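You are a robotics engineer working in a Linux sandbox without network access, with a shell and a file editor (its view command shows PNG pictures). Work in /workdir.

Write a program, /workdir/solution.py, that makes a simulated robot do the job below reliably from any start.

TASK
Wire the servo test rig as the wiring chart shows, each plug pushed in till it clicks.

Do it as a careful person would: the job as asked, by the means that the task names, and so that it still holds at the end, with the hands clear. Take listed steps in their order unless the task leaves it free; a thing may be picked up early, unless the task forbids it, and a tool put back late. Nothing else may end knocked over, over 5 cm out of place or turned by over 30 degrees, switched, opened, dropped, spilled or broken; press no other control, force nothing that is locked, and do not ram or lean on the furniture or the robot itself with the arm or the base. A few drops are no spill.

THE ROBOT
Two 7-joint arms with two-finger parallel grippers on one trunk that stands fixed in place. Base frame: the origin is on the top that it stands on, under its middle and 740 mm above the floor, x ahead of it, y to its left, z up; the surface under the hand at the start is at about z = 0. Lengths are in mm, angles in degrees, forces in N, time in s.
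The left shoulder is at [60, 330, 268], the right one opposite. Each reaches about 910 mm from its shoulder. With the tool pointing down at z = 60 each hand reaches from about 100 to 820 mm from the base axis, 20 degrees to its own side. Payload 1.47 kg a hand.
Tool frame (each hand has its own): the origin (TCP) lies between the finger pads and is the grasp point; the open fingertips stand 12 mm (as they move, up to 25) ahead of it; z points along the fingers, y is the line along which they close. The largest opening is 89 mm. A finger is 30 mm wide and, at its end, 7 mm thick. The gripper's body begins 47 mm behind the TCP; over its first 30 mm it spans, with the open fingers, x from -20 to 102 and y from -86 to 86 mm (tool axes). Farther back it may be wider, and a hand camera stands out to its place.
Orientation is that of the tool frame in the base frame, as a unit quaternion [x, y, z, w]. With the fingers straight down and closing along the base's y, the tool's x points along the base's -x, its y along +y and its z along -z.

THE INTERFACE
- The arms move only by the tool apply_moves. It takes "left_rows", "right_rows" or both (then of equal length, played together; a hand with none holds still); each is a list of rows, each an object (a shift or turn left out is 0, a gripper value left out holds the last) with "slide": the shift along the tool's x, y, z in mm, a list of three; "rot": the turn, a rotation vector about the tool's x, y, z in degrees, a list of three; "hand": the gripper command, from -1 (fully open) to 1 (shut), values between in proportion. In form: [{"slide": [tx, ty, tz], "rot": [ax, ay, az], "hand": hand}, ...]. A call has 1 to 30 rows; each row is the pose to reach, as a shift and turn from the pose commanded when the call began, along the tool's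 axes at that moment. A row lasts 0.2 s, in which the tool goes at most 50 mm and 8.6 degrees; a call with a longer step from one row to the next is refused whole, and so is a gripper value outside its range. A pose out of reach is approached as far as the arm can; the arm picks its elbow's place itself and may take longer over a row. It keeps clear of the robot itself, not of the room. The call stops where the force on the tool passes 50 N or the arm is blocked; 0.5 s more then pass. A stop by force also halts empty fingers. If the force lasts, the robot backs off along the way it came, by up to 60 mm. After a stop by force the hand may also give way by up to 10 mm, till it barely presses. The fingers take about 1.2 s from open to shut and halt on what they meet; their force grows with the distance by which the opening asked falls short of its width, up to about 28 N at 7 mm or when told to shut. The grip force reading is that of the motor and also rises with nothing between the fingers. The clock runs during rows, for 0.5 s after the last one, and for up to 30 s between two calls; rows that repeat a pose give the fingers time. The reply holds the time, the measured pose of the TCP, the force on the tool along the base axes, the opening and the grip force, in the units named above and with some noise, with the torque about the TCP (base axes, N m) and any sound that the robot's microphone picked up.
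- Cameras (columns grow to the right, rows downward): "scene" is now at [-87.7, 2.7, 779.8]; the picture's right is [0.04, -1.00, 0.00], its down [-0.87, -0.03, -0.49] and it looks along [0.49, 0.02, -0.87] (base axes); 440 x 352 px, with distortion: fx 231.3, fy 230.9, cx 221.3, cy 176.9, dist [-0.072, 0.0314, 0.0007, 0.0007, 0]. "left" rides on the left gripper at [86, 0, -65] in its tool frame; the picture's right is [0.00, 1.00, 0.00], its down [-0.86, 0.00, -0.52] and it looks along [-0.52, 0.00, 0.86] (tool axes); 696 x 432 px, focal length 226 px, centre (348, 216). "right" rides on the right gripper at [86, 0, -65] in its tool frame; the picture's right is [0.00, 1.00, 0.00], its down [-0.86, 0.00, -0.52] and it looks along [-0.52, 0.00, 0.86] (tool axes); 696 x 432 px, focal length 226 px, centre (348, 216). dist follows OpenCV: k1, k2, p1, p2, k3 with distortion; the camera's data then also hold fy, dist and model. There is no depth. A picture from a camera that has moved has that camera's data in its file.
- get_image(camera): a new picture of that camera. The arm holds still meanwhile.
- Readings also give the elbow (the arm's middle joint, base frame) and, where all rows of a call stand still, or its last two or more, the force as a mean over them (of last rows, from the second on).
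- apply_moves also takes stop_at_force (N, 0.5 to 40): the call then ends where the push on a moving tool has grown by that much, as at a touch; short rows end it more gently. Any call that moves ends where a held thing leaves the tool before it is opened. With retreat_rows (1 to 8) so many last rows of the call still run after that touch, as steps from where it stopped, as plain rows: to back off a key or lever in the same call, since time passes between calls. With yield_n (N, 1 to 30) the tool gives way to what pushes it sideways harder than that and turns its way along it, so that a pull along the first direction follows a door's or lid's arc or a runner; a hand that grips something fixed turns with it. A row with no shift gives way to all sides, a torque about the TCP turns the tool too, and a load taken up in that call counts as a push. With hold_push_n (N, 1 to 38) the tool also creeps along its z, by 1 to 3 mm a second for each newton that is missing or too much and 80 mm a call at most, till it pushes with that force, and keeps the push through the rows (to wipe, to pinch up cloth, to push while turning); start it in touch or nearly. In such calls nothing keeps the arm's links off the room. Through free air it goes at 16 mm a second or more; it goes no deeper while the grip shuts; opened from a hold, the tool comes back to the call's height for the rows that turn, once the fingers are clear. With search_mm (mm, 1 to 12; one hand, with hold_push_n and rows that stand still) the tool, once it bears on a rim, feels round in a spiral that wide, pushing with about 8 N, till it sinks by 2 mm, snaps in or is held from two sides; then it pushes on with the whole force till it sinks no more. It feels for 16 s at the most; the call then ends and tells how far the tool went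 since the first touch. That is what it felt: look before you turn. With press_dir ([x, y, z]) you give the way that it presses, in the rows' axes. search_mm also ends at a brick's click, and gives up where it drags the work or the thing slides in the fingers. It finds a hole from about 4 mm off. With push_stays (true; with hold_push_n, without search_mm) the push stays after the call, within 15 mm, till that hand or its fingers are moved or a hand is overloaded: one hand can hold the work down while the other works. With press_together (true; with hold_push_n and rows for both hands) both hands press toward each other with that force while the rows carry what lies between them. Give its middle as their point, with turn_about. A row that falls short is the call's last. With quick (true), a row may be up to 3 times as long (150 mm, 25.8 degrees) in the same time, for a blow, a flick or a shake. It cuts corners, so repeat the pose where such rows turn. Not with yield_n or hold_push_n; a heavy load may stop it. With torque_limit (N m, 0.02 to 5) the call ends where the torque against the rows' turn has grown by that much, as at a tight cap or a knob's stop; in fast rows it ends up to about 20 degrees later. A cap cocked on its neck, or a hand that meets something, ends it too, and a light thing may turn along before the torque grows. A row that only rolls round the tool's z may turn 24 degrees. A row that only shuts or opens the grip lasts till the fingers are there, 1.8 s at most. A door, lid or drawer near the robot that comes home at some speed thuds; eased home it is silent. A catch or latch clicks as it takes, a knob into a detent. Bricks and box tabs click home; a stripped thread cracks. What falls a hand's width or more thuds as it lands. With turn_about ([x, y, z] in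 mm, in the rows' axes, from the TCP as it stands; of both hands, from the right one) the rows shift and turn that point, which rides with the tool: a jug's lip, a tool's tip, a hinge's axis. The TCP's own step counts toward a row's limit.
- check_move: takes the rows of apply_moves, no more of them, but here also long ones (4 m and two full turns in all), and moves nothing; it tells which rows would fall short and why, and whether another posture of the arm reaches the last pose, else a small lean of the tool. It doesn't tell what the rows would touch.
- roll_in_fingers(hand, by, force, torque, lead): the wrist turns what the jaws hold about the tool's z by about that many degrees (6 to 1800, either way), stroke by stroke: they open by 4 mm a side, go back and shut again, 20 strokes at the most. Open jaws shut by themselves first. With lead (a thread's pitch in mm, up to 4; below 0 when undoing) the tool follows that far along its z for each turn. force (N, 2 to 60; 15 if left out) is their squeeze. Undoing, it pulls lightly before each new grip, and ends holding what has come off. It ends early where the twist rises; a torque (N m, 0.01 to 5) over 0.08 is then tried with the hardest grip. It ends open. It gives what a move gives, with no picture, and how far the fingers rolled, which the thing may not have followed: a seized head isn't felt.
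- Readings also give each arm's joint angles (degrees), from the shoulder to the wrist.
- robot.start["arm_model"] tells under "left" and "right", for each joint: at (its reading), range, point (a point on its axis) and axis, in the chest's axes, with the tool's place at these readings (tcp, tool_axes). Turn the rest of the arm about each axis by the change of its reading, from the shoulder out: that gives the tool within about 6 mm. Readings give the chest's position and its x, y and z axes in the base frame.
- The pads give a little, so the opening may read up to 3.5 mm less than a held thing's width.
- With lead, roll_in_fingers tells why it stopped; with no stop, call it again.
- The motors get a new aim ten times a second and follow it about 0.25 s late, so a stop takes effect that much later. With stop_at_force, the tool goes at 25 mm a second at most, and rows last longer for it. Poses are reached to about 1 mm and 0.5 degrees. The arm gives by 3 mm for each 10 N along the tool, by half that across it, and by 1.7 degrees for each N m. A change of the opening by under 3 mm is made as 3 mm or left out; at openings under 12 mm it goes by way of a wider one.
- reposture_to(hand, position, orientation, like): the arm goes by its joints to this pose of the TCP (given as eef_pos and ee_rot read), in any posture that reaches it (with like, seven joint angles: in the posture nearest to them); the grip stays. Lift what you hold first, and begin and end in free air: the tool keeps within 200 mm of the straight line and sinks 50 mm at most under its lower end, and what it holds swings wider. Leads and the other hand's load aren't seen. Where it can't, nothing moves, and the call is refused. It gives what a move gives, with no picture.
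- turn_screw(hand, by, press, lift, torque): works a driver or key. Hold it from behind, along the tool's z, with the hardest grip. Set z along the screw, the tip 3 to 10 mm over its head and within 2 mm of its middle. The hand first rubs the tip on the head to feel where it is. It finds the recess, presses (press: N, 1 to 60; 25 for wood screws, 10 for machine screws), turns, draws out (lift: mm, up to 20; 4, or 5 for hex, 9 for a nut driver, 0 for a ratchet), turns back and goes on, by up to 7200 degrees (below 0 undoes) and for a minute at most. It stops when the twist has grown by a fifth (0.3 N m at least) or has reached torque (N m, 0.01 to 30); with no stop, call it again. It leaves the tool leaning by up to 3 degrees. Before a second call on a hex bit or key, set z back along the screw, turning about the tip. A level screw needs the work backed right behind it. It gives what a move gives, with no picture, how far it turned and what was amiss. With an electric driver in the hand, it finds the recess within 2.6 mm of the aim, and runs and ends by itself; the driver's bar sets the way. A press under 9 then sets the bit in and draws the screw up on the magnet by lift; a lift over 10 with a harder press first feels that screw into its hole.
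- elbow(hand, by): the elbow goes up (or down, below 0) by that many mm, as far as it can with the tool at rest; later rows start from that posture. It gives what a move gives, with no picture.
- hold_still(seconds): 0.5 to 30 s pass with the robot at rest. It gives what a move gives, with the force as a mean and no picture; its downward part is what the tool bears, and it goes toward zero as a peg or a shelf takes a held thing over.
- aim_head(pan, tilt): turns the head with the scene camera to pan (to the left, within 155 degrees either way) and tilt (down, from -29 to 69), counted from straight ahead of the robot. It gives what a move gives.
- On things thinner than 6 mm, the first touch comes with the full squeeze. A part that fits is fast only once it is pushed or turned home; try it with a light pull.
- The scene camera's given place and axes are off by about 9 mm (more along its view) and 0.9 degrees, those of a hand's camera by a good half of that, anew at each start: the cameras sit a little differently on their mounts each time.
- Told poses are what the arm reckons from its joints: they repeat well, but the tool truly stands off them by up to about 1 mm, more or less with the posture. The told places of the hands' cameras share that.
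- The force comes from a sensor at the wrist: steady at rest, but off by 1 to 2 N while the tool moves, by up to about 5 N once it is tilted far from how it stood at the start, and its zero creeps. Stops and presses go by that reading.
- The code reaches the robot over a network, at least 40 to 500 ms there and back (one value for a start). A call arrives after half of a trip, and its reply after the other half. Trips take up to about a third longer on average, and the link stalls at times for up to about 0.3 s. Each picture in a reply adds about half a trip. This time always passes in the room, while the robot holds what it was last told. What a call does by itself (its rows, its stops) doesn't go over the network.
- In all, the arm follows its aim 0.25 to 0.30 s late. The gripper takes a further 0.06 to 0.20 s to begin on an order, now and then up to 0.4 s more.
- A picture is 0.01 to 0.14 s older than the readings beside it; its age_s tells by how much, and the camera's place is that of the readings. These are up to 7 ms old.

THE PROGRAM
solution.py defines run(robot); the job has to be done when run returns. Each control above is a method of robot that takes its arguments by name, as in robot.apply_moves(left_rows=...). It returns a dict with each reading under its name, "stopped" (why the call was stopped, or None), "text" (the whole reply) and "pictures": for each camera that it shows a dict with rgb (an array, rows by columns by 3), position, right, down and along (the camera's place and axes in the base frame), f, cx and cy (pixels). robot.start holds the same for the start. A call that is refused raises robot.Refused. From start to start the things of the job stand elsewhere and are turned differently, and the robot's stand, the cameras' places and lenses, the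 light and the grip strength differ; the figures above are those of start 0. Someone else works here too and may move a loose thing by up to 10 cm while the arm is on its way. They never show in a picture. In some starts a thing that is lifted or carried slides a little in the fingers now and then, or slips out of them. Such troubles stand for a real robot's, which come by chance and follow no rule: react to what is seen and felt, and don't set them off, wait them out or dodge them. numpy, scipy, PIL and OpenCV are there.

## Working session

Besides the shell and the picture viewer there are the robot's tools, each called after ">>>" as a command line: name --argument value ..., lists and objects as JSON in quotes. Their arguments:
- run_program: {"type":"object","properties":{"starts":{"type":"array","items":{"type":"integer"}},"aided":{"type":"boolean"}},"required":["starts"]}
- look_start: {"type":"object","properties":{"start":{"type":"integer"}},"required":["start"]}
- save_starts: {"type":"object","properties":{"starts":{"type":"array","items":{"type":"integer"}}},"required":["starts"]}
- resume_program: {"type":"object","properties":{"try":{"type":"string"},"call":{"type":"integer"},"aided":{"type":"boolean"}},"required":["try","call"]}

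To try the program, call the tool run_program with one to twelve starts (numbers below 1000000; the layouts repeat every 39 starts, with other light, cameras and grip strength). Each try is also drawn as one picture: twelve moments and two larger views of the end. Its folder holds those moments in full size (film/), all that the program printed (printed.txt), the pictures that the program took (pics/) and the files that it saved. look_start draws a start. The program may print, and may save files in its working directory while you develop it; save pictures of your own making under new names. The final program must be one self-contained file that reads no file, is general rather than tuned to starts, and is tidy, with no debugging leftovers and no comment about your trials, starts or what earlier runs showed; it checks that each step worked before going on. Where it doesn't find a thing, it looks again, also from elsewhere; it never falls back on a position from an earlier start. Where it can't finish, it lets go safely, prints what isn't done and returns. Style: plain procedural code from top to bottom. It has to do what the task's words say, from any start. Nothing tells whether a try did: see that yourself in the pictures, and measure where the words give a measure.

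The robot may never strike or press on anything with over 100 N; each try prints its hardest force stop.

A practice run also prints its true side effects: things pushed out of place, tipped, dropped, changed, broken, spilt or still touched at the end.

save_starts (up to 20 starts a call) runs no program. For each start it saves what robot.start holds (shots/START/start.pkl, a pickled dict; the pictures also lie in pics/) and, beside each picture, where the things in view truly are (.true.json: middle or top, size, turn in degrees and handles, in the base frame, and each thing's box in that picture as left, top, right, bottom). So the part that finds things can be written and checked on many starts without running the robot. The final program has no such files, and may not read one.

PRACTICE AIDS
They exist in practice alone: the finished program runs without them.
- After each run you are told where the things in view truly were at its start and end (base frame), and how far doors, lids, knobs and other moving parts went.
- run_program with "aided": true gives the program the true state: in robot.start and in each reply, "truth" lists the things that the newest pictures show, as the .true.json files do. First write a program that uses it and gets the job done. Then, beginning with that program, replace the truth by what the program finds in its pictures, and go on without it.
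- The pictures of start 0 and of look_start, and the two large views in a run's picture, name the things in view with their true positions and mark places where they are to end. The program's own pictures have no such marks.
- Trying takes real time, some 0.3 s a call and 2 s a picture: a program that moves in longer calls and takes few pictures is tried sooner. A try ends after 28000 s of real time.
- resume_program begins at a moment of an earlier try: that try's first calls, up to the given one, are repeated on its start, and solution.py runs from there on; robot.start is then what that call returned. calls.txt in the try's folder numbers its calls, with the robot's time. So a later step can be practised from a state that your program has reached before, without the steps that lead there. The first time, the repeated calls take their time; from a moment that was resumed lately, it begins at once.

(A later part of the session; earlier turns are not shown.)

```bash
cd /workdir && cat src/60_job*
```

```text
# ---------------------------------------------------------------- the job


def in_the_way(leads, line):
    """Whether this line's lead lies where the loop of an earlier line goes, or between such a lead and its sockets."""
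    back, left = from_rig(rigs["right"], leads[line]["outline"])
    return (any(((back < 180) & (left > SOCKETS[second][0] - 25)).any() for _, second in CHART[:line])
            or any(left_of(leads[line]) > left_of(other) for earlier, other in leads.items() if earlier < line))


def obstacles_for(leads, line):
    """Points on the other leads, the plugged loops and the arms' feet."""
    others = [lead["outline"] for other, lead in leads.items() if other != line]
    loops = [by_rig(rigs["right"], back, SOCKETS[name][0]) for name in seated for back in range(40, 190, 10)]
    return np.vstack([*others, *loops, *SHOULDER.values()])


def lay_out(leads, line, shift=0, names=()):
    """Move a line's lead toward its home. After a setback, first move a lead that lies close by, or pull it out."""
    cable = leads[line]["cable"]
    close = [other for other in leads if other != line and cdist(cable[10:-10], leads[other]["outline"]).min() < 20]
    setbacks[line] += 1
    if setbacks[line] % 4 == 2 and close:
        move_lead(leads[close[-1]], HOMES[close[-1]], obstacles_for(leads, close[-1]), ())
    elif setbacks[line] % 4 == 0:
        pull_out(leads[line])
    elif move_lead(leads[line], min(HOMES[line] + shift, HOMES[0]), obstacles_for(leads, line), names):
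        setbacks[line] = 0


def clear_ways(lines):
    """Lay aside every lead that would get in the way of an earlier one. Returns where the leads then lie."""
    leads = find_loose_leads(lines)
    while blocking := [line for line in leads if laid_aside.count(line) < 10 and in_the_way(leads, line)]:
        lay_out(leads, blocking[-1])
        laid_aside.append(blocking[-1])
        leads = find_loose_leads(lines)
    return leads


def can_plug(plug, heading, name):
    return plugging_room(plug["place"], heading, name)[0] > 0 and not misses_at(plug["place"])


def plug_in(plug, heading, name):
    """Take a plug from the table and plug it in, turning it from heading to the socket's direction."""
    _, hand, turns = plugging_room(plug["place"], heading, name)
    say('plug_in', name, np.round(plug["place"]), round(heading), 0, hand, 'clear', rig_clearance(plug["place"] - GRASP_BACK * toward(heading), heading))
    yaw, aside = rigs[hand][2] + turns, by_rig(rigs[hand], 110, SOCKETS[name][0])
    if not grasp(hand, plug, heading + turns):
        missed.append(plug["place"])
        return
    for roll in (55 * SIDE[hand], -55 * SIDE[hand]):
        if on_its_side(hand, plug) and not roll_over(hand, plug, aside, yaw, roll):
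            return
    taken = pose(hand)[0][:2], tool_angles[hand][0]
    if on_its_side(hand, plug) or not carry(hand, name, yaw):
        missed.append(plug["place"])
        put_down(hand, *taken)
    elif not push_in(hand, name, yaw):
        put_down(hand, aside, yaw)
    let_go(hand, 28)


def press_again(name, gap):
    """Take a plug where it sits in its socket and push it home, or else draw it out for a new try."""
    hand = hand_for(SOCKETS[name][0])
    place = by_rig(rigs[hand], gap + PLUG_LENGTH / 2 + GRASP_BACK, SOCKETS[name][0])
    yaw = rigs[hand][2] + arm_room(hand, [(place, 0)])[1]
    if travel(hand, place, TRAVEL_HEIGHT, yaw) and line_up(hand, [], np.r_[place, HOVER_HEIGHT + 20], yaw):
        fingers(hand, 28)
        if lower(hand, place, yaw, GRASP_HEIGHT + SOCKET_HEIGHT - PLUG_HEIGHT / 2) and fingers(hand, 0) > 12:
            if press(hand, yaw) or gap < 2:
                seated.add(name)
            else:
                back_off(hand, yaw)
                put_down(hand, by_rig(rigs[hand], 110, SOCKETS[name][0]), yaw)
        let_go(hand, 28)


def check_line(line):
    """Look at a line's sockets, push home what is not quite in and forget what has come out."""
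    for name, gap in plug_gaps(CHART[line]).items():
        if gap is None or gap > 4:
            seated.discard(name)
        if gap is not None and name not in seated:
            press_again(name, gap)


def first_end(line, tries):
    """Plug in one end of the loose lead, or lay the lead out for that. Returns where the other end will then be."""
    names, leads = CHART[line], clear_ways(range(line, len(CHART)))
    lead, middle = leads[line], (SOCKETS[names[0]][0] + SOCKETS[names[1]][0]) / 2
    ends = [(plug, plug["heading"], name) for plug, name in zip(lead["plugs"], names)]
    if leading_end(left_of(lead), names):
        ends.reverse()
    ends = [end for end in ends[:1 if tries < 4 else 2] if can_plug(*end)]
    twisted = abs(bend(lead["cable"]) - 180) > 80
    if ends and tries % 4 < 3 and not (twisted and tries < 2):
        plug_in(*ends[0])
    else:
        lay_out(leads, line, (0, 0, 120, -100)[tries % 4], names)
    return middle + np.clip(left_of(lead) - middle, -120, 120)


def second_end(line, tries, left):
    """Plug in the loose end of the half plugged lead, which is expected near left."""
    fixed, name = CHART[line] if CHART[line][0] in seated else CHART[line][::-1]
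    lead = find_half_plugged(fixed, left)
    outward = 45 * np.sign(SOCKETS[name][0] - SOCKETS[fixed][0])
    end = (lead["plugs"][0], outward + wrap(lead["plugs"][0]["heading"] - outward), name) if lead["plugs"] else None
    if end and tries % 4 < 3 and can_plug(*end):
        plug_in(*end)
    else:
        draw_end(lead, fixed, name, (240, 275, 215)[tries % 3])


def wire(line):
    """Plug both ends of a line's lead in."""
    names, tries = set(CHART[line]), [0, 0]
    left = np.mean([SOCKETS[name][0] for name in names])
    while (done := len(names & seated)) < 2:
        if tries[done] == 16:
            raise Unfinished("no plug goes into " + " or ".join(sorted(names - seated)))
        if done:
            second_end(line, tries[done], left)
        else:
            left = first_end(line, tries[done])
        tries[done] += 1
        if done or not names & seated:
            check_line(line)


def run(given):
    global robot
    robot = given
    note(robot.start)
    try:
        for hand in HANDS:
            calibrate(hand)
        for _ in range(3):
            for line in range(len(CHART)):
                wire(line)
            for line in reversed(range(len(CHART))):
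                check_line(line)
            if len(seated) == len(SOCKETS):
                break
    except (Unfinished, robot.Refused) as reason:
        print("Stopped:", reason)
        for hand in HANDS:
            fingers(hand, 28)
    for hand in HANDS:
        park(hand)
    missing = [name for name in SOCKETS if name not in seated]
    print("Not plugged: " + ", ".join(missing) if missing else "All ten plugs have clicked home.")
```

```bash
cd /workdir && cat src/10_head* src/20_move* src/30_rig* src/35_cal*
```

```text
"""Wire the servo test rig as its chart shows.

The program finds the rig, calibrates both hand cameras on its sockets, maps the leads, lays aside
those that would end up under a plugged one, and then plugs the leads in the order of the chart.
Lengths are in mm and angles in degrees, in the robot's base frame.
"""
from itertools import product

import cv2
import numpy as np
from scipy.interpolate import interp1d
from scipy.ndimage import map_coordinates, uniform_filter1d
from scipy.optimize import least_squares
from scipy.spatial.distance import cdist
from scipy.spatial.transform import Rotation

# The rig: each socket's place to the left of the rig's middle, and the colour of its lead.
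SOCKETS = {
    "battery OUT": (278.0, "red"),
    "stop IN": (194.0, "red"),
    "stop OUT": (146.0, "red"),
    "controller POWER": (73.0, "red"),
    "controller CAMERA": (23.0, "black"),
    "controller BUS": (-27.0, "yellow"),
    "camera USB": (-101.0, "black"),
    "shoulder IN": (-168.0, "yellow"),
    "shoulder OUT": (-212.0, "yellow"),
    "elbow IN": (-285.0, "yellow"),
}
CHART = [
    ("battery OUT", "stop IN"),
    ("stop OUT", "controller POWER"),
    ("controller CAMERA", "camera USB"),
    ("controller BUS", "shoulder IN"),
    ("shoulder OUT", "elbow IN"),
]
SOCKET_HEIGHT = 36.0
HOLE = {"red": (3.05, None), "black": (6.4, 2.6), "yellow": (6.2, 4.4)}  # radius, or half width and height

# The leads.
PLUG_LENGTH, PLUG_WIDTH, PLUG_HEIGHT = 27.0, 16.5, 14.0
BOOT_END = 24.0  # from the middle of a plug's body back to where the bare cable begins
NOSE = {"red": 10.5, "black": 9.5, "yellow": 14.0}
CABLE_LENGTH = 325.0
HANG = 205.0  # from the tool down to the plugs' tips when a lead hangs by its middle
WORST_TRACE = 45.0

HANDS = ("left", "right")
SIDE = {"left": 1, "right": -1}
OTHER = {"left": "right", "right": "left"}
SHOULDER = {"left": np.array([60.0, 330.0]), "right": np.array([60.0, -330.0])}
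REACH = 720.0  # of a tool that points down, from the foot of its shoulder
CAMERA_PLACE = np.array([86.0, 0.0, -65.0])
CAMERA_AXES = Rotation.from_euler("zy", [90, -31.1], degrees=True).as_matrix()

RIG_HALF_LENGTH = 315.0
WORK_AREA = (446.0, -730.0)  # the clear part of the table, to the left of the rig's middle
MAP_LEVEL = 3.0
TRAVEL_HEIGHT = 190.0
HOVER_HEIGHT = 110.0
CARRY_HEIGHT = 85.0
LEANING_ELBOW = 525.0  # the height of the elbow for a push straight ahead of the shoulder
TOUCH_HEIGHT = 25.0  # of the tool with the fingertips on the table
GRASP_HEIGHT = 30.0  # of the tool on a plug, with room for a cable under the fingertips
GRASP_BACK = 4.5  # from the middle of the plug's body
SURVEY = (-640, -470, -290, -100, 90, 280)  # the views of the table, to the left of the rig's middle
HOMES = (240, 20, -230, -495, -630)  # where each line's lead can wait without being in the way of an earlier one
# Views of the sockets: distance from the rig's face, place along it, height, yaw and pitch of the tool.
CALIBRATION_VIEWS = [(95, 80, 170, 0, 0), (95, 220, 170, 0, 0), (50, 220, 110, 0, 30), (55, 200, 110, 25, 20),
                     (55, 220, 65, 0, 0), (55, 70, 65, 0, 0), (55, 110, 110, -25, 20), (50, 60, 110, 0, 30),
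                     (95, 20, 120, 0, 0)]

robot = None
state = {}  # the latest readings
heard = []  # the sounds so far
parked = set()  # the hands that are out of the way
tool_angles = {hand: np.zeros(3) for hand in HANDS}  # hand: yaw (counted through full turns), pitch and roll
mounts = {hand: np.zeros(6) for hand in HANDS}  # hand: its camera's shift and turn off the nominal mount
seated = set()  # the sockets whose plug has clicked home
missed = []  # the places where a plug or a cable could not be taken
laid_aside = []  # the lines whose lead has been in the way, once for each time
setbacks = [0] * len(CHART)  # for each line: the tries since its lead was last lifted by the cable
rigs = {}  # hand: x, y and yaw of the middle of the rig's face, as that hand sees it


class Unfinished(Exception):
    """The job cannot be taken any further."""


# ---------------------------------------------------------------- geometry


def toward(yaw):
    return np.array([np.cos(np.radians(yaw)), np.sin(np.radians(yaw))])


def yaw_of(vector):
    return np.degrees(np.arctan2(vector[1], vector[0]))


def wrap(angle):
    return (angle + 180) % 360 - 180


def orient(yaw, pitch=0.0, roll=0.0):
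    """Tool axes with the fingers down and the camera looking toward yaw."""
    return Rotation.from_euler("ZYX", [yaw, -pitch, roll], degrees=True).as_matrix() @ np.diag([-1.0, 1.0, -1.0])


def by_rig(rig, back, left):
    """The point that lies so far back from the rig's face and so far left of its middle."""
    return rig[:2] - back * toward(rig[2]) + left * toward(rig[2] + 90)


def from_rig(rig, points):
    """How far back from the rig's face and how far left of its middle the points lie."""
    offset = np.asarray(points)[..., :2] - rig[:2]
    return -offset @ toward(rig[2]), offset @ toward(rig[2] + 90)


def socket_place(rig, name):
    return np.r_[by_rig(rig, 0, SOCKETS[name][0]), SOCKET_HEIGHT]


def project(picture, points):
    offset = np.asarray(points, float) - picture["position"]
    depth = np.maximum(offset @ picture["along"], 1.0)
    x, y = offset @ picture["right"] / depth, offset @ picture["down"] / depth
    if picture.get("dist") is not None:
        k1, k2, p1, p2, k3 = picture["dist"]
        r2 = x * x + y * y
        scale = 1 + r2 * (k1 + r2 * (k2 + r2 * k3))
        x, y = x * scale + 2 * p1 * x * y + p2 * (r2 + 2 * x * x), y * scale + p1 * (r2 + 2 * y * y) + 2 * p2 * x * y
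    return np.stack([x * picture["f"] + picture["cx"], y * picture.get("fy", picture["f"]) + picture["cy"]], -1)


def resample(picture, points, image=None):
    """What the picture shows at a grid of points; zero outside it."""
    pixels = project(picture, points).astype(np.float32)
    image = picture["rgb"].astype(np.float32) if image is None else image
    return cv2.remap(image, pixels[..., 0], pixels[..., 1], cv2.INTER_CUBIC)


def plane(origin, row_step, column_step, rows, columns):
    row, column = np.mgrid[:rows, :columns]
    return np.asarray(origin) + row[..., None] * np.asarray(row_step) + column[..., None] * np.asarray(column_step)


def mounted(picture, mount):
    """A hand camera's picture, with the camera placed by the tool's pose and the given mount."""
    axes = picture["tool"] @ Rotation.from_rotvec(mount[3:], degrees=True).as_matrix() @ CAMERA_AXES
    position = picture["tcp"] + picture["tool"] @ (CAMERA_PLACE + mount[:3])
    return dict(picture, position=position, right=axes[:, 0], down=axes[:, 1], along=axes[:, 2])


def peak(scores):
    """Row and column of the highest score, between the pixels."""
    row, column = np.unravel_index(scores.argmax(), scores.shape)
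    if not (0 < row < scores.shape[0] - 1 and 0 < column < scores.shape[1] - 1):
        return None
    cuts = scores[row - 1:row + 2, column], scores[row, column - 1:column + 2]
    return np.array([row, column]) + [0.5 * (a - c) / min(a - 2 * b + c, -1e-9) for a, b, c in cuts]


# ---------------------------------------------------------------- moving the arms


def listen(reply):
    """Keep the sounds that a reply tells of."""
    heard.extend(line for line in reply["text"].split("\n") if line.startswith("heard"))
    return reply


def note(reply):
    """Keep a reply's readings."""
    state.update(listen(reply))
    for hand in HANDS:
        yaw, pitch, roll = Rotation.from_matrix(pose(hand)[1] @ orient(0)).as_euler("ZYX", degrees=True)
        tool_angles[hand] = np.array([tool_angles[hand][0] + wrap(yaw - tool_angles[hand][0]), -pitch, roll])
    return reply


def pose(hand):
    return np.array(state[hand + "_eef_pos"], float), Rotation.from_quat(state[hand + "_ee_rot"]).as_matrix()


def twist(hand, place, yaw):
    """The tool's turn off pointing away from the shoulder. The last joint runs from 0 to 360 of it."""
    return SIDE[hand] * (yaw - yaw_of(place[:2] - SHOULDER[hand]))


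def arm_room(hand, poses):
    """How easily the arm takes these (place, yaw) poses in one go, and the full turns to add to the yaws."""
    options = []
    for turns in (0, 360, -360):
        room = []
        for place, yaw in poses:
            distance, turned = np.linalg.norm(place[:2] - SHOULDER[hand]), twist(hand, place, yaw + turns)
            height = place[2] if len(place) == 3 else TRAVEL_HEIGHT
            room += [turned + 40, 384 - turned - 2 * max(0, 240 - distance),
                     distance - 185, (REACH - np.hypot(distance, height + 15)) / 3,
                     np.linalg.norm(place[:2] - SHOULDER[OTHER[hand]]) - 210,
                     np.linalg.norm(place[:2] - 105 * toward(yaw) - SHOULDER[OTHER[hand]]) - 160]
        options.append((min(room), turns))
    return max(options, key=lambda option: option[0])


def rows_through(hand, poses):
    position, axes = pose(hand)
    return [{"slide": (axes.T @ (p[:3] - position)).tolist(),
             "rot": Rotation.from_matrix(axes.T @ orient(*p[3:])).as_rotvec(degrees=True).tolist()} for p in poses]


def steps_along(hand, way, step, turn):
    """Cut a way of (x, y, z, yaw, pitch, roll) points into short steps; angles left out are 0."""
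    steps, last = [], np.r_[pose(hand)[0], tool_angles[hand]]
    for point in way:
        point = np.r_[point, np.zeros(6 - len(point))]
        count = np.ceil(max(1, np.linalg.norm((point - last)[:3]) / step, np.linalg.norm((point - last)[3:]) / turn))
        steps += [last + (point - last) * k / count for k in np.arange(1, count + 1)]
        last = point
    return steps


def follow(hand, steps, **options):
    """Play the steps as the rows of one call. True if the tool came to the last one."""
    reply = note(robot.apply_moves(**{hand + "_rows": rows_through(hand, steps)}, **options))
    miss = np.r_[pose(hand)[0], tool_angles[hand]] - steps[-1]
    return not reply["stopped"] and np.linalg.norm(miss[:3]) < 6 and np.linalg.norm(miss[3:]) < 4


def glide(hand, way, step=35.0, **options):
    """Move the tool along straight lines through the points. True if it came to the last one."""
    steps = steps_along(hand, way, step, 7.5)
    steps.append(steps[-1])
    return all(follow(hand, steps[first:first + 20], **options) for first in range(0, len(steps), 20))


def sweep(hand, way, pace=2.5):
    """Like glide, with round corners and a gentle start and stop, so that a hanging lead does not swing.

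    The pace is the mean number of 5 mm steps in a row, 6 at most.
    """
    steps = np.array([np.r_[pose(hand)[0], tool_angles[hand]]] + steps_along(hand, way, 5.0, 0.9))
    steps = uniform_filter1d(np.pad(steps, ((5, 5), (0, 0)), "edge"), 11, axis=0, mode="nearest")
    marks = np.linspace(0, len(steps) - 1, len(steps) // 180 + 2)
    ease = (1 - np.cos(np.linspace(0, np.pi, min(31, int(marks[1] / pace) + 2))[1:])) / 2
    return all(follow(hand, interp1d(np.arange(len(steps)), steps, axis=0)(first + ease * (last - first)))
               for first, last in zip(marks, marks[1:]))


def to_height(hand, height=HOVER_HEIGHT):
    glide(hand, [[*pose(hand)[0][:2], height, *tool_angles[hand]]])


def can_follow(hand, way):
    steps = steps_along(hand, way, 200.0, 30.0)
    return "fall short" not in robot.check_move(**{hand + "_rows": rows_through(hand, steps[:30])})["text"]


def reposture(hand, position, yaw):
    """Move by the joints. The elbow stays up; near the shoulder it leans outward, so that the tool can come down."""
    bearing = -SIDE[hand] * yaw_of(position[:2] - SHOULDER[hand])
    lean = 30 * (np.linalg.norm(position[:2] - SHOULDER[hand]) < 240)
    like = [bearing + 0.6 * lean, -10, -lean, 130, 0, 60, twist(hand, position, yaw) - 180 + 0.6 * lean]
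    try:
        note(robot.reposture_to(hand=hand, position=[float(v) for v in position], like=[float(v) for v in like],
                                orientation=Rotation.from_matrix(orient(yaw)).as_quat().tolist()))
    except robot.Refused:
        return False
    tool_angles[hand][0] = yaw + wrap(tool_angles[hand][0] - yaw)
    return np.linalg.norm(pose(hand)[0] - position) < 6


def travel(hand, place, height, yaw):
    """Take the empty hand over a place, well above the table and with the elbow up."""
    if OTHER[hand] not in parked:
        park(OTHER[hand])
    parked.discard(hand)
    return hop(hand, place, height, yaw)


def hop(hand, place, height, yaw):
    """Swing the arm round its shoulder to over a place, then set the tool's turn and height."""
    if pose(hand)[0][2] < TRAVEL_HEIGHT - 20:
        to_height(hand, TRAVEL_HEIGHT)
    start, goal = pose(hand)[0], np.r_[place[:2], max(height, TRAVEL_HEIGHT)]
    turned = twist(hand, goal, yaw)
    first, last = ([np.linalg.norm(point[:2] - SHOULDER[hand]), yaw_of(point[:2] - SHOULDER[hand]),
                    point[2], np.clip(angle, 25, 335)]
                   for point, angle in ((start, state[hand + "_joint angles"][6] + 180), (goal, turned)))
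    for distance, bearing, level, angle in np.linspace(first, last, 2 + int(np.linalg.norm(goal - start) / 300))[1:]:
        position = np.r_[SHOULDER[hand] + distance * toward(bearing), level]
        arrived = reposture(hand, position, bearing + SIDE[hand] * angle)
    if not arrived or (last[3] == turned and height == goal[2]):
        return arrived
    return glide(hand, [[*goal, yaw], [*goal[:2], height, yaw]])


def park(hand):
    place = SHOULDER[hand] + 290 * toward(SIDE[hand] * 50)
    hop(hand, place, 300, SIDE[hand] * 110)
    parked.add(hand)


def fingers(hand, opening):
    """Open or shut the fingers, and tell the width that they come to."""
    if min(opening, state[hand + "_gripper_width"]) < 86:
        note(robot.apply_moves(**{hand + "_rows": [{"hand": 1 - opening / 44.5}]}))
    return state[hand + "_gripper_width"]


def look(hand):
    """A picture from a hand's camera, taken at rest."""
    note(robot.hold_still(seconds=0.5))
    picture = listen(robot.get_image(camera=hand))["pictures"][hand]
    u, _, v = np.linalg.svd(np.stack([picture["right"], picture["down"], picture["along"]], 1))
    picture = dict(picture, tool=u @ v @ CAMERA_AXES.T, tcp=pose(hand)[0], opening=state[hand + "_gripper_width"])
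    return mounted(picture, mounts[hand])


# ---------------------------------------------------------------- seeing the rig


def find_rig(picture):
    """Rough place of the rig, from the blue battery and the green elbow module at its ends."""
    points = plane([200, -700, 38], [3, 0, 0], [0, 3, 0], 140, 470)
    image = resample(picture, points)
    image /= np.median(image[image.min(2) > 0], axis=0)
    red, green, blue = image.transpose(2, 0, 1)
    ends = []
    for mask in ((blue > 1.6 * red + 0.1) & (blue > 1.25 * green), (green > 1.4 * red + 0.04) & (green > 1.12 * blue)):
        mask = cv2.morphologyEx(mask.astype(np.uint8), cv2.MORPH_CLOSE, np.ones((5, 5)))
        count, labels, stats, _ = cv2.connectedComponentsWithStats(mask)
        if count < 2 or stats[1:, 4].max() < 200:
            return None
        hull = cv2.convexHull(points[labels == 1 + stats[1:, 4].argmax()][:, :2].astype(np.float32))
        moments = cv2.moments(hull)
        ends.append(np.array([moments["m10"], moments["m01"]]) / moments["m00"])
    battery, elbow = SOCKETS["battery OUT"][0], SOCKETS["elbow IN"][0]
    if abs(np.linalg.norm(ends[0] - ends[1]) - (battery - elbow)) > 50:
        return None
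    yaw = yaw_of(ends[0] - ends[1]) - 90
    return np.r_[by_rig(np.r_[(ends[0] + ends[1]) / 2, yaw], 37, -(battery + elbow) / 2), yaw]


def socket_pattern(colour):
    """The hole and the bright rim of a socket at 4 px a mm, as two orthogonal patterns."""
    up, across = np.mgrid[-144:145, -176:177] / 16
    width, height = HOLE[colour]
    distance = np.hypot(across, up) - width if height is None else np.maximum(abs(across) - width, abs(up) - height)
    parts = [cv2.GaussianBlur(part.astype(np.float32), (0, 0), 7)[::4, ::4]
             for part in (distance < 0, (distance >= 0) & (distance < 0.9))]
    basis, mixture = np.linalg.qr(np.stack([(part - part.mean()).ravel() for part in parts], 1))
    return basis.T.reshape(2, *parts[0].shape).astype(np.float32), np.linalg.inv(mixture)


def find_socket(picture, rig, name, radius):
    """The pixel at which the picture shows the socket, if it does so within radius of its expected place."""
    right, down = np.r_[toward(rig[2] - 90), 0], np.array([0, 0, -1.0])
    centre = socket_place(rig, name)
    corners = project(picture, [centre + a * 13 * right + b * 10 * down for a in (-1, 1) for b in (-1, 1)])
    if corners.min() < 2 or (corners > np.array(picture["rgb"].shape[1::-1]) - 3).any():
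        return None
    origin = centre - (11 + radius) * right - (9 + radius) * down
    grey = resample(picture, plane(origin, down / 4, right / 4, 8 * (9 + radius) + 1, 8 * (11 + radius) + 1)).mean(2)
    patterns, unmix = socket_pattern(SOCKETS[name][1])
    matches = np.array([cv2.matchTemplate(grey, pattern, cv2.TM_CCOEFF_NORMED) for pattern in patterns])
    hole, rim = np.tensordot(unmix, matches, 1)
    scores = (matches ** 2).sum(0) * (rim > hole)
    spot = peak(scores)
    if spot is None or scores.max() < 0.5:
        return None
    return project(picture, centre + (spot[0] / 4 - radius) * down + (spot[1] / 4 - radius) * right)


def fit_rig(pictures, rig):
    """Fit the camera's mount and the rig's place to the sockets in a hand's pictures."""
    guess = np.r_[np.zeros(6), rig]
    for radius in (16, 8, 3):
        found = []
        for picture in pictures:
            view = mounted(picture, guess[:6])
            near = [name for name in SOCKETS if abs(socket_place(guess[6:], name)[1] - view["position"][1]) < 150]
            pixels = {name: find_socket(view, guess[6:], name, radius) for name in near}
            pixels = {name: pixel for name, pixel in pixels.items() if pixel is not None}
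            if pixels:
                found.append((picture, pixels))
        if len(found) < 4:
            return None

        def misses(values):
            parts = [project(mounted(picture, values[:6]), [socket_place(values[6:], name) for name in pixels])
                     - list(pixels.values()) for picture, pixels in found]
            return np.r_[np.concatenate(parts).ravel(), values[:3] / 40, values[3:6] / 4]

        fit = least_squares(misses, guess, loss="soft_l1" if radius > 10 else "cauchy", f_scale=0.5)
        guess = fit.x
    if (abs(fit.fun[:-6]).reshape(-1, 2).max(1) < 1).sum() < 12:
        return None
    return guess[:6], guess[6:]


def calibrate(hand):
    """Find the rig with this hand's camera, and that camera's mount from several views of the sockets."""
    side = SIDE[hand]
    fingers(hand, 89)
    for place, height in (([300, side * 60], 300), ([260, 0], 360), ([340, side * 160], 380)):
        if not travel(hand, np.array(place), height, 0):
            continue
        rough = rigs[OTHER[hand]] if rigs else find_rig(look(hand))
        if rough is None:
            rough = find_rig(robot.get_image(camera="scene")["pictures"]["scene"])
        if rough is None:
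            continue
        pictures = []
        for back, left, level, yaw, pitch in CALIBRATION_VIEWS:
            glide(hand, [[*by_rig(rough, back, side * left), level, rough[2] + side * yaw, pitch]])
            pictures.append(look(hand))
        glide(hand, [[*by_rig(rough, 110, side * 60), TRAVEL_HEIGHT, rough[2]]])
        fit = fit_rig(pictures, rough)
        if fit is not None:
            mounts[hand], rigs[hand] = fit
            return
    raise Unfinished(f"the {hand} camera does not find the rig's sockets")
```

```bash
cd /workdir && cat src/40_map* src/45_leads*
```

```text
# ---------------------------------------------------------------- seeing the leads


def unhidden(picture):
    """Mask of the part of a hand's picture that its own gripper leaves free."""
    mask = np.zeros(picture["rgb"].shape[:2], np.uint8)
    mask[3:-3, 3:-3] = 1
    half = picture["opening"] / 2
    tip = 28 - half / 4
    for side in (-1, 1):
        finger = [(x, side * y, z) for x in (-19, 19)
                  for y, z in ((half - 4, tip), (half + 11, tip), (half - 4, tip - 40), (half + 20, tip - 20))]
        links = [(x, side * y, z) for x in (-22, 24)
                 for y, z in ((half - 4, tip - 26), (half + 28, tip - 26), (0, -40), (100, -40), (0, -60), (100, -60))]
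        for corners in (finger, links):
            pixels = project(picture, picture["tcp"] + np.array(corners) @ picture["tool"].T)
            cv2.fillConvexPoly(mask, cv2.convexHull(np.clip(pixels, -3000, 3000).astype(np.int32)), 0)
    return mask.astype(np.float32)


def map_table(pictures):
    """Join hand pictures into a top view at 1 px a mm that tells how much of each pixel has each lead colour."""
    feet = np.array([picture["tcp"][:2] for picture in pictures])
    corner = np.array([40.0, np.floor(feet[:, 1].min()) - 300])
    points = plane([*corner, MAP_LEVEL], [1, 0, 0], [0, 1, 0], 540, int(np.ptp(feet[:, 1])) + 600)
    rig = rigs["right"]
    back, left = from_rig(rig, points)
    area = (left < WORK_AREA[0]) & (left > WORK_AREA[1]) & ((back > 2) | (left < -RIG_HALF_LENGTH - 40))
    area &= (points[..., 0] > 85) & (points[..., 0] < rig[0] + 70)
    for hand in HANDS:
        area &= np.linalg.norm(points[..., :2] - SHOULDER[hand], axis=2) > 72
    image, source, nearest = np.ones(points.shape, np.float32), np.zeros(area.shape, int), np.full(area.shape, np.inf)
    for number, picture in enumerate(pictures):
        distance = np.linalg.norm(points - picture["position"], axis=2)
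        seen = area & (resample(picture, points, unhidden(picture)) > 0.99) & (distance < 2 * picture["position"][2])
        if seen.sum() < 5000:
            continue
        view = resample(picture, points)
        view /= np.median(view[seen], axis=0)
        grey = view.mean(2)
        bare = (seen & (np.ptp(view, axis=2) < 0.15 * grey) & (grey > 0.6)).astype(np.float32)
        light = (cv2.blur(grey * bare, (45, 45)) + 0.01) / (cv2.blur(bare, (45, 45)) + 0.01)
        better = seen & (distance < nearest)
        image[better], source[better], nearest[better] = (view / light[..., None])[better], number, distance[better]
    red, green, blue = image.transpose(2, 0, 1)
    brightest = np.maximum(image.max(2), 0.55)
    yellow = np.clip(((green - blue) / brightest - 0.04) / 0.52, 0, 1)
    shares = {"yellow": yellow, "red": np.clip(((red - green) / brightest - 0.04 - 0.2 * yellow) / 0.62, 0, 1)}
    coloured = cv2.GaussianBlur(yellow + shares["red"], (0, 0), 1)
    shares["black"] = np.clip((0.78 - image.max(2)) / 0.3, 0, 1) * np.clip(1.5 - 4 * coloured, 0, 1)
    shares["image"] = image  # DEV
    return {"corner": corner, "cameras": [picture["position"] for picture in pictures], "source": source,
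            "seen": np.isfinite(nearest), **shares}


def read_map(table, layer, points):
    """The values of a map's layer at table points; zero outside the map."""
    index = (np.asarray(points) - table["corner"]).astype(np.float32)
    flat = index.reshape(-1, 2)
    return map_coordinates(layer, flat.T, order=1, output=np.float32).reshape(index.shape[:-1])


def on_map(eye, points):
    """Where points above the table appear in a map, seen from the eye."""
    points = np.asarray(points, float)
    return eye[:2] + (points[..., :2] - eye[:2]) * (eye[2] - MAP_LEVEL) / (eye[2] - points[..., 2:])


def eye_on(table, point):
    """The place of the camera that the map has this point from."""
    index = np.clip(point[:2] - table["corner"], 0, np.array(table["seen"].shape) - 1).astype(int)
    return table["cameras"][table["source"][tuple(index)]]


def plug_patterns(eye, centre, heading):
    """Weights for a plug as seen from the eye: plus inside its outline and minus round it; and along its cable."""
    axes = np.array([[*toward(heading), 0], [*toward(heading + 90), 0], [0, 0, 1]])
    body = [(a * PLUG_LENGTH / 2, b * PLUG_WIDTH / 2, z)
            for a in (-1, 1) for b in (-1, 1) for z in (1, PLUG_HEIGHT - 1)]
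    boot = [(-back, b * radius, PLUG_HEIGHT / 2)
            for back, radius in ((PLUG_LENGTH / 2, 4), (BOOT_END, 2.4)) for b in (-1, 1)]
    cable = [(-back, b * 1.5, PLUG_HEIGHT / 2) for back in (BOOT_END + 4, BOOT_END + 18) for b in (-1, 1)]
    shapes = []
    for corners in (body, boot, cable):
        outline = on_map(eye, np.r_[centre, 0] + np.array(corners) @ axes) - centre
        hull = cv2.convexHull(np.round(outline[:, ::-1] * 4 + 177.5).astype(np.int32))
        shape = cv2.fillConvexPoly(np.zeros((356, 356), np.uint8), hull, 255)
        shapes.append(cv2.resize(shape, (89, 89), interpolation=cv2.INTER_AREA).astype(np.float32) / 255)
    inside = np.maximum(shapes[0], shapes[1])
    around = cv2.dilate(inside, cv2.getStructuringElement(cv2.MORPH_ELLIPSE, (9, 9))) - inside
    return inside / inside.sum() - around / around.sum(), shapes[2] / shapes[2].sum()


def find_plugs(table, colour):
    """The plugs of a colour that lie on the table in full view: middle of the body, heading and start of the cable."""
    share = np.pad(cv2.GaussianBlur(table[colour], (0, 0), 0.8), 55)
    solid, thick = np.clip((share - 0.4) / 0.4, 0, 1), cv2.dilate(np.clip(share / 0.6, 0, 1), np.ones((3, 3)))
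    cores = cv2.GaussianBlur(cv2.erode(solid, np.ones((5, 5))), (0, 0), 4)
    plugs = []
    while cores.max() > 0.5 and len(plugs) < 8:
        row, column = np.unravel_index(cores.argmax(), cores.shape)
        cv2.circle(cores, (int(column), int(row)), 13, 0, -1)
        window = np.s_[row - 55:row + 56, column - 55:column + 56]
        centre = table["corner"] + [row - 55, column - 55]
        eye, heading = eye_on(table, centre), 0
        for trials, cable_weight in ((np.arange(0, 360, 8), 0.2), (np.arange(-8, 9), 0.03)):
            patterns = [plug_patterns(eye, centre, heading + turn) for turn in trials]
            fits = [cv2.matchTemplate(solid[window], body, cv2.TM_CCORR)
                    + cable_weight * cv2.matchTemplate(thick[window], cable, cv2.TM_CCORR) for body, cable in patterns]
            best = int(np.argmax([fit.max() for fit in fits]))
            heading += trials[best]
        spot = peak(fits[best])
        if spot is None or fits[best].max() < 0.55:
            continue
        place = centre + spot - 11
        corners = [[*(place + a * 13 * toward(heading) + b * 9 * toward(heading + 90)), 10]
                   for a in (-1, 1) for b in (-1, 1)]
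        in_view = read_map(table, table["seen"], on_map(eye, corners)).min() > 0.5
        if in_view and all(np.linalg.norm(place - plug["place"]) > 12 for plug in plugs):
            plugs.append({"colour": colour, "place": place, "heading": wrap(heading),
                          "cable end": on_map(eye, [*(place - BOOT_END * toward(heading)), PLUG_HEIGHT / 2])})
    return plugs


def cable_ways(table, colour, point, direction, length):
    """Follow a cable in steps of 5 mm. Yields the length so far, the likely ways, their last directions and costs."""
    others = np.max([table[other] for other in HOLE if other != colour], axis=0)
    own = np.clip(cv2.GaussianBlur(table[colour], (0, 0), 1.5) / 0.7, 0, 1)
    own[cv2.morphologyEx(own, cv2.MORPH_OPEN, np.ones((9, 9))) > 0.8] = 0.55
    likeness = np.maximum(own, 0.55 * np.maximum(others, ~table["seen"]))
    turns = np.array([-50, -34, -24, -16, -10, -5, 0, 5, 10, 16, 24, 34, 50])
    ways, angles, costs = point[None, None], np.array([float(direction)]), np.zeros(1)
    for covered in np.arange(5, length + 1, 5):
        parents = np.repeat(np.arange(len(angles)), len(turns))
        angles, costs = (angles[:, None] + turns).ravel(), (costs[:, None] + (turns / 32) ** 2).ravel()
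        moves = 5 * toward(angles).T
        tips = ways[parents, -1] + moves
        costs += 2 - read_map(table, likeness, tips) - read_map(table, likeness, tips - moves / 2)
        order = np.argsort(costs)
        cells = tips[order] // 2 @ [1e6, 1e3] + angles[order] // 10
        keep = order[np.sort(np.unique(cells, return_index=True)[1])[:500]]
        ways, angles, costs = np.concatenate([ways[parents[keep]], tips[keep, None]], 1), angles[keep], costs[keep]
        yield covered, ways, angles, costs


def follow_cable(table, colour, point, direction, length):
    """The likeliest way of this length."""
    *_, (_, ways, _, _) = cable_ways(table, colour, point, direction, length)
    return ways[0]


def trace_cable(table, start, goals):
    """Follow the cable that leaves a plug. For each of the goal plugs: the best way there and its cost."""
    best = [(np.inf, None)] * len(goals)
    search = cable_ways(table, start["colour"], start["cable end"], start["heading"] + 180, CABLE_LENGTH + 65)
    for length, ways, angles, costs in search:
        for k, goal in enumerate(goals):
            slack = 30 if "socket" in goal else 12
            totals = (costs + (np.linalg.norm(ways[:, -1] - goal["cable end"], axis=1) / 5) ** 2
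                      + (wrap(angles - goal["heading"]) / 30) ** 2 + ((length - CABLE_LENGTH) / slack) ** 2)
            if totals.min() < best[k][0]:
                best[k] = (totals.min(), ways[totals.argmin()])
    return best


def bend(cable):
    """How far a cable turns to the left along its way."""
    return wrap(np.diff(yaw_of(np.diff(cable, axis=0).T))).sum()


def make_lead(table, colour, plugs, cable):
    """A lead as the map shows it. Its outline has points all along its cable, then round its loose plugs."""
    edges = [plug["place"] + along * toward(plug["heading"]) + across * toward(plug["heading"] + 90)
             for plug in plugs if "place" in plug for along in range(-15, 30, 5) for across in (-6, 6)]
    return {"table": table, "colour": colour, "plugs": plugs, "cable": cable, "outline": np.vstack([cable, *edges])}


def find_leads(table, colour, fixed_ends=()):
    """Pair up the plugs of a colour by their cables.

    A loose lead runs from its left plug to its right one, a half plugged one from its loose plug on.
    """
    loose = find_plugs(table, colour)
    ends = loose + list(fixed_ends)
    links = {}
    for i, plug in enumerate(loose[:len(ends) - 1]):
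        for j, (cost, way) in enumerate(trace_cable(table, plug, ends[i + 1:]), i + 1):
            if cost < WORST_TRACE:
                links[i, j] = (cost, way)
    choices = [[]] + [[a] for a in links] + [[a, b] for a in links for b in links if a < b and len(set(a + b)) == 4]
    leads = []
    for i, j in min(choices, key=lambda pairs: sum(links[pair][0] - WORST_TRACE for pair in pairs)):
        order = -1 if j < len(loose) and bend(links[i, j][1][14:-14]) < 0 else 1
        leads.append(make_lead(table, colour, [ends[i], ends[j]][::order], links[i, j][1][::order]))
        leads[-1]["cost"] = links[i, j][0]  # DEV
    return leads


def socket_end(table, name):
    """The end of a lead that sits in this socket."""
    start = np.r_[by_rig(rigs["right"], 55, SOCKETS[name][0]), SOCKET_HEIGHT - 2]
    return {"colour": SOCKETS[name][1], "socket": name, "heading": rigs["right"][2],
            "cable end": on_map(eye_on(table, start), start)}


def plugged_cables(table, colour):
    """The ways of the cables of a colour that have both their ends plugged in."""
    return [trace_cable(table, socket_end(table, first), [socket_end(table, second)])[0][1]
            for first, second in CHART if SOCKETS[first][1] == colour and {first, second} <= seated]


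def find_stray(table, colour, known):
    """A lead that cannot be traced: the middle of the largest cable off the known points, and the spare plugs."""
    rest = (table[colour] > 0.35).astype(np.uint8)
    for row, column in (point - table["corner"] for points in known for point in points):
        cv2.circle(rest, (int(column), int(row)), 8, 0, -1)
    labels = cv2.connectedComponents(cv2.dilate(rest, np.ones((15, 15))))[1]
    part = (labels == np.bincount(labels.ravel(), rest.ravel()).argmax()).astype(np.uint8)
    rest &= part
    if rest.sum() < 500:
        return None
    reached, ahead = cv2.erode(rest, np.ones((7, 7))), rest
    for _ in range(130):
        reached = cv2.dilate(reached, np.ones((3, 3))) & part
        if (rest > reached).any():
            ahead = rest > reached
    points, ahead = np.argwhere(rest) + table["corner"], np.argwhere(ahead) + table["corner"]
    near = points[np.linalg.norm(points - ahead[cdist(ahead, [ahead.mean(0)]).argmin()], axis=1) < 7]
    middle = near.mean(0)
    along = yaw_of(np.linalg.svd(near - middle)[2][0])
    back, forth = (follow_cable(table, colour, middle, direction, 90) for direction in (along + 180, along))
    spare = [plug for plug in find_plugs(table, colour)
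             if all(cdist([plug["place"]], other).min() > 10 for other in known)]
    spare.sort(key=lambda plug: cdist([plug["place"]], points).min())
    plugs = sorted(spare[:2], key=lambda plug: -plug["place"][1])
    stray = make_lead(table, colour, plugs, np.vstack([back[:0:-1], forth]))
    return dict(stray, outline=np.vstack([points[::10], stray["outline"][len(stray["cable"]):]]))


def left_of(lead):
    return from_rig(rigs["right"], lead["outline"].mean(0))[1]


def hand_for(left):
    return "left" if by_rig(rigs["right"], 0, left)[1] > 0 else "right"


def view(left, back=205):
    """A picture of the table at this place along the rig."""
    hand = hand_for(left)
    place = by_rig(rigs[hand], back, left)
    away = place - SHOULDER[hand]
    place[0] += max(0, np.sqrt(max(0, 215 ** 2 - away[1] ** 2)) - away[0])
    travel(hand, place, TRAVEL_HEIGHT, arm_room(hand, [(place, 0)])[1])
    fingers(hand, 89)
    return look(hand)


def survey(shift):
    """A map of the whole work area, from views so far left of the usual ones."""
    stations = SURVEY[::-1] if "right" in parked else SURVEY
    return map_table([view(left + shift) for left in stations])


def find_loose_leads(lines):
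    """The leads for these lines of the chart, none of them plugged yet. Of two alike the left one comes first."""
    colours = [SOCKETS[CHART[line][0]][1] for line in lines]
    for shift in (0, -40, 60, 25):
        table = survey(shift)
        found = {colour: find_leads(table, colour) for colour in set(colours)}
        say('survey', {c: [round(l["cost"]) for l in found[c]] for c in found})
        for colour, leads in found.items():
            while shift and len(leads) < colours.count(colour):
                stray = find_stray(table, colour, [lead["outline"] for lead in leads] + plugged_cables(table, colour))
                if stray is None:
                    break
                leads.append(stray)
            leads.sort(key=left_of)
        leads = {line: found[colour].pop() for line, colour in zip(lines, colours) if found[colour]}
        if len(leads) == len(lines) or (shift and lines[0] in leads):
            return leads
    raise Unfinished(f"no loose {colours[0]} lead is to be seen")


def find_half_plugged(name, left):
    """The lead that hangs from this socket, its loose end expected near left; without plugs if that end is unclear."""
    colour = SOCKETS[name][1]
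    for station in (left, SOCKETS[name][0], None):
        table = survey(50) if station is None else map_table([view(station)])
        end = socket_end(table, name)
        for lead in find_leads(table, colour, [end]):
            if lead["plugs"][1] is end:
                say('tail', round(lead["cost"]))
                return lead
    cable = follow_cable(table, colour, end["cable end"], end["heading"] + 180, CABLE_LENGTH - 10)
    return make_lead(table, colour, [], cable[::-1])


def plug_gaps(names):
    """For neighbouring sockets: how far each one's plug stands out of its seat, or None where there is no plug."""
    left = np.mean([SOCKETS[name][0] for name in names])
    picture = view(left, back=10)
    table, rig, backs, gaps = map_table([picture]), rigs[hand_for(left)], np.arange(20, 50, 0.5), {}
    for name in names:
        points = [[*by_rig(rig, back, SOCKETS[name][0] + side), SOCKET_HEIGHT] for back in backs for side in (-6, 6)]
        body = read_map(table, table[SOCKETS[name][1]], on_map(picture["position"], points)).reshape(-1, 2).min(1)
        end = np.cumsum(body - 0.5).argmax()
        gaps[name] = backs[end] - PLUG_LENGTH - 1 if body[:12].mean() > 0.6 and end < len(backs) - 1 else None
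    say('gaps', gaps)
    return gaps
```

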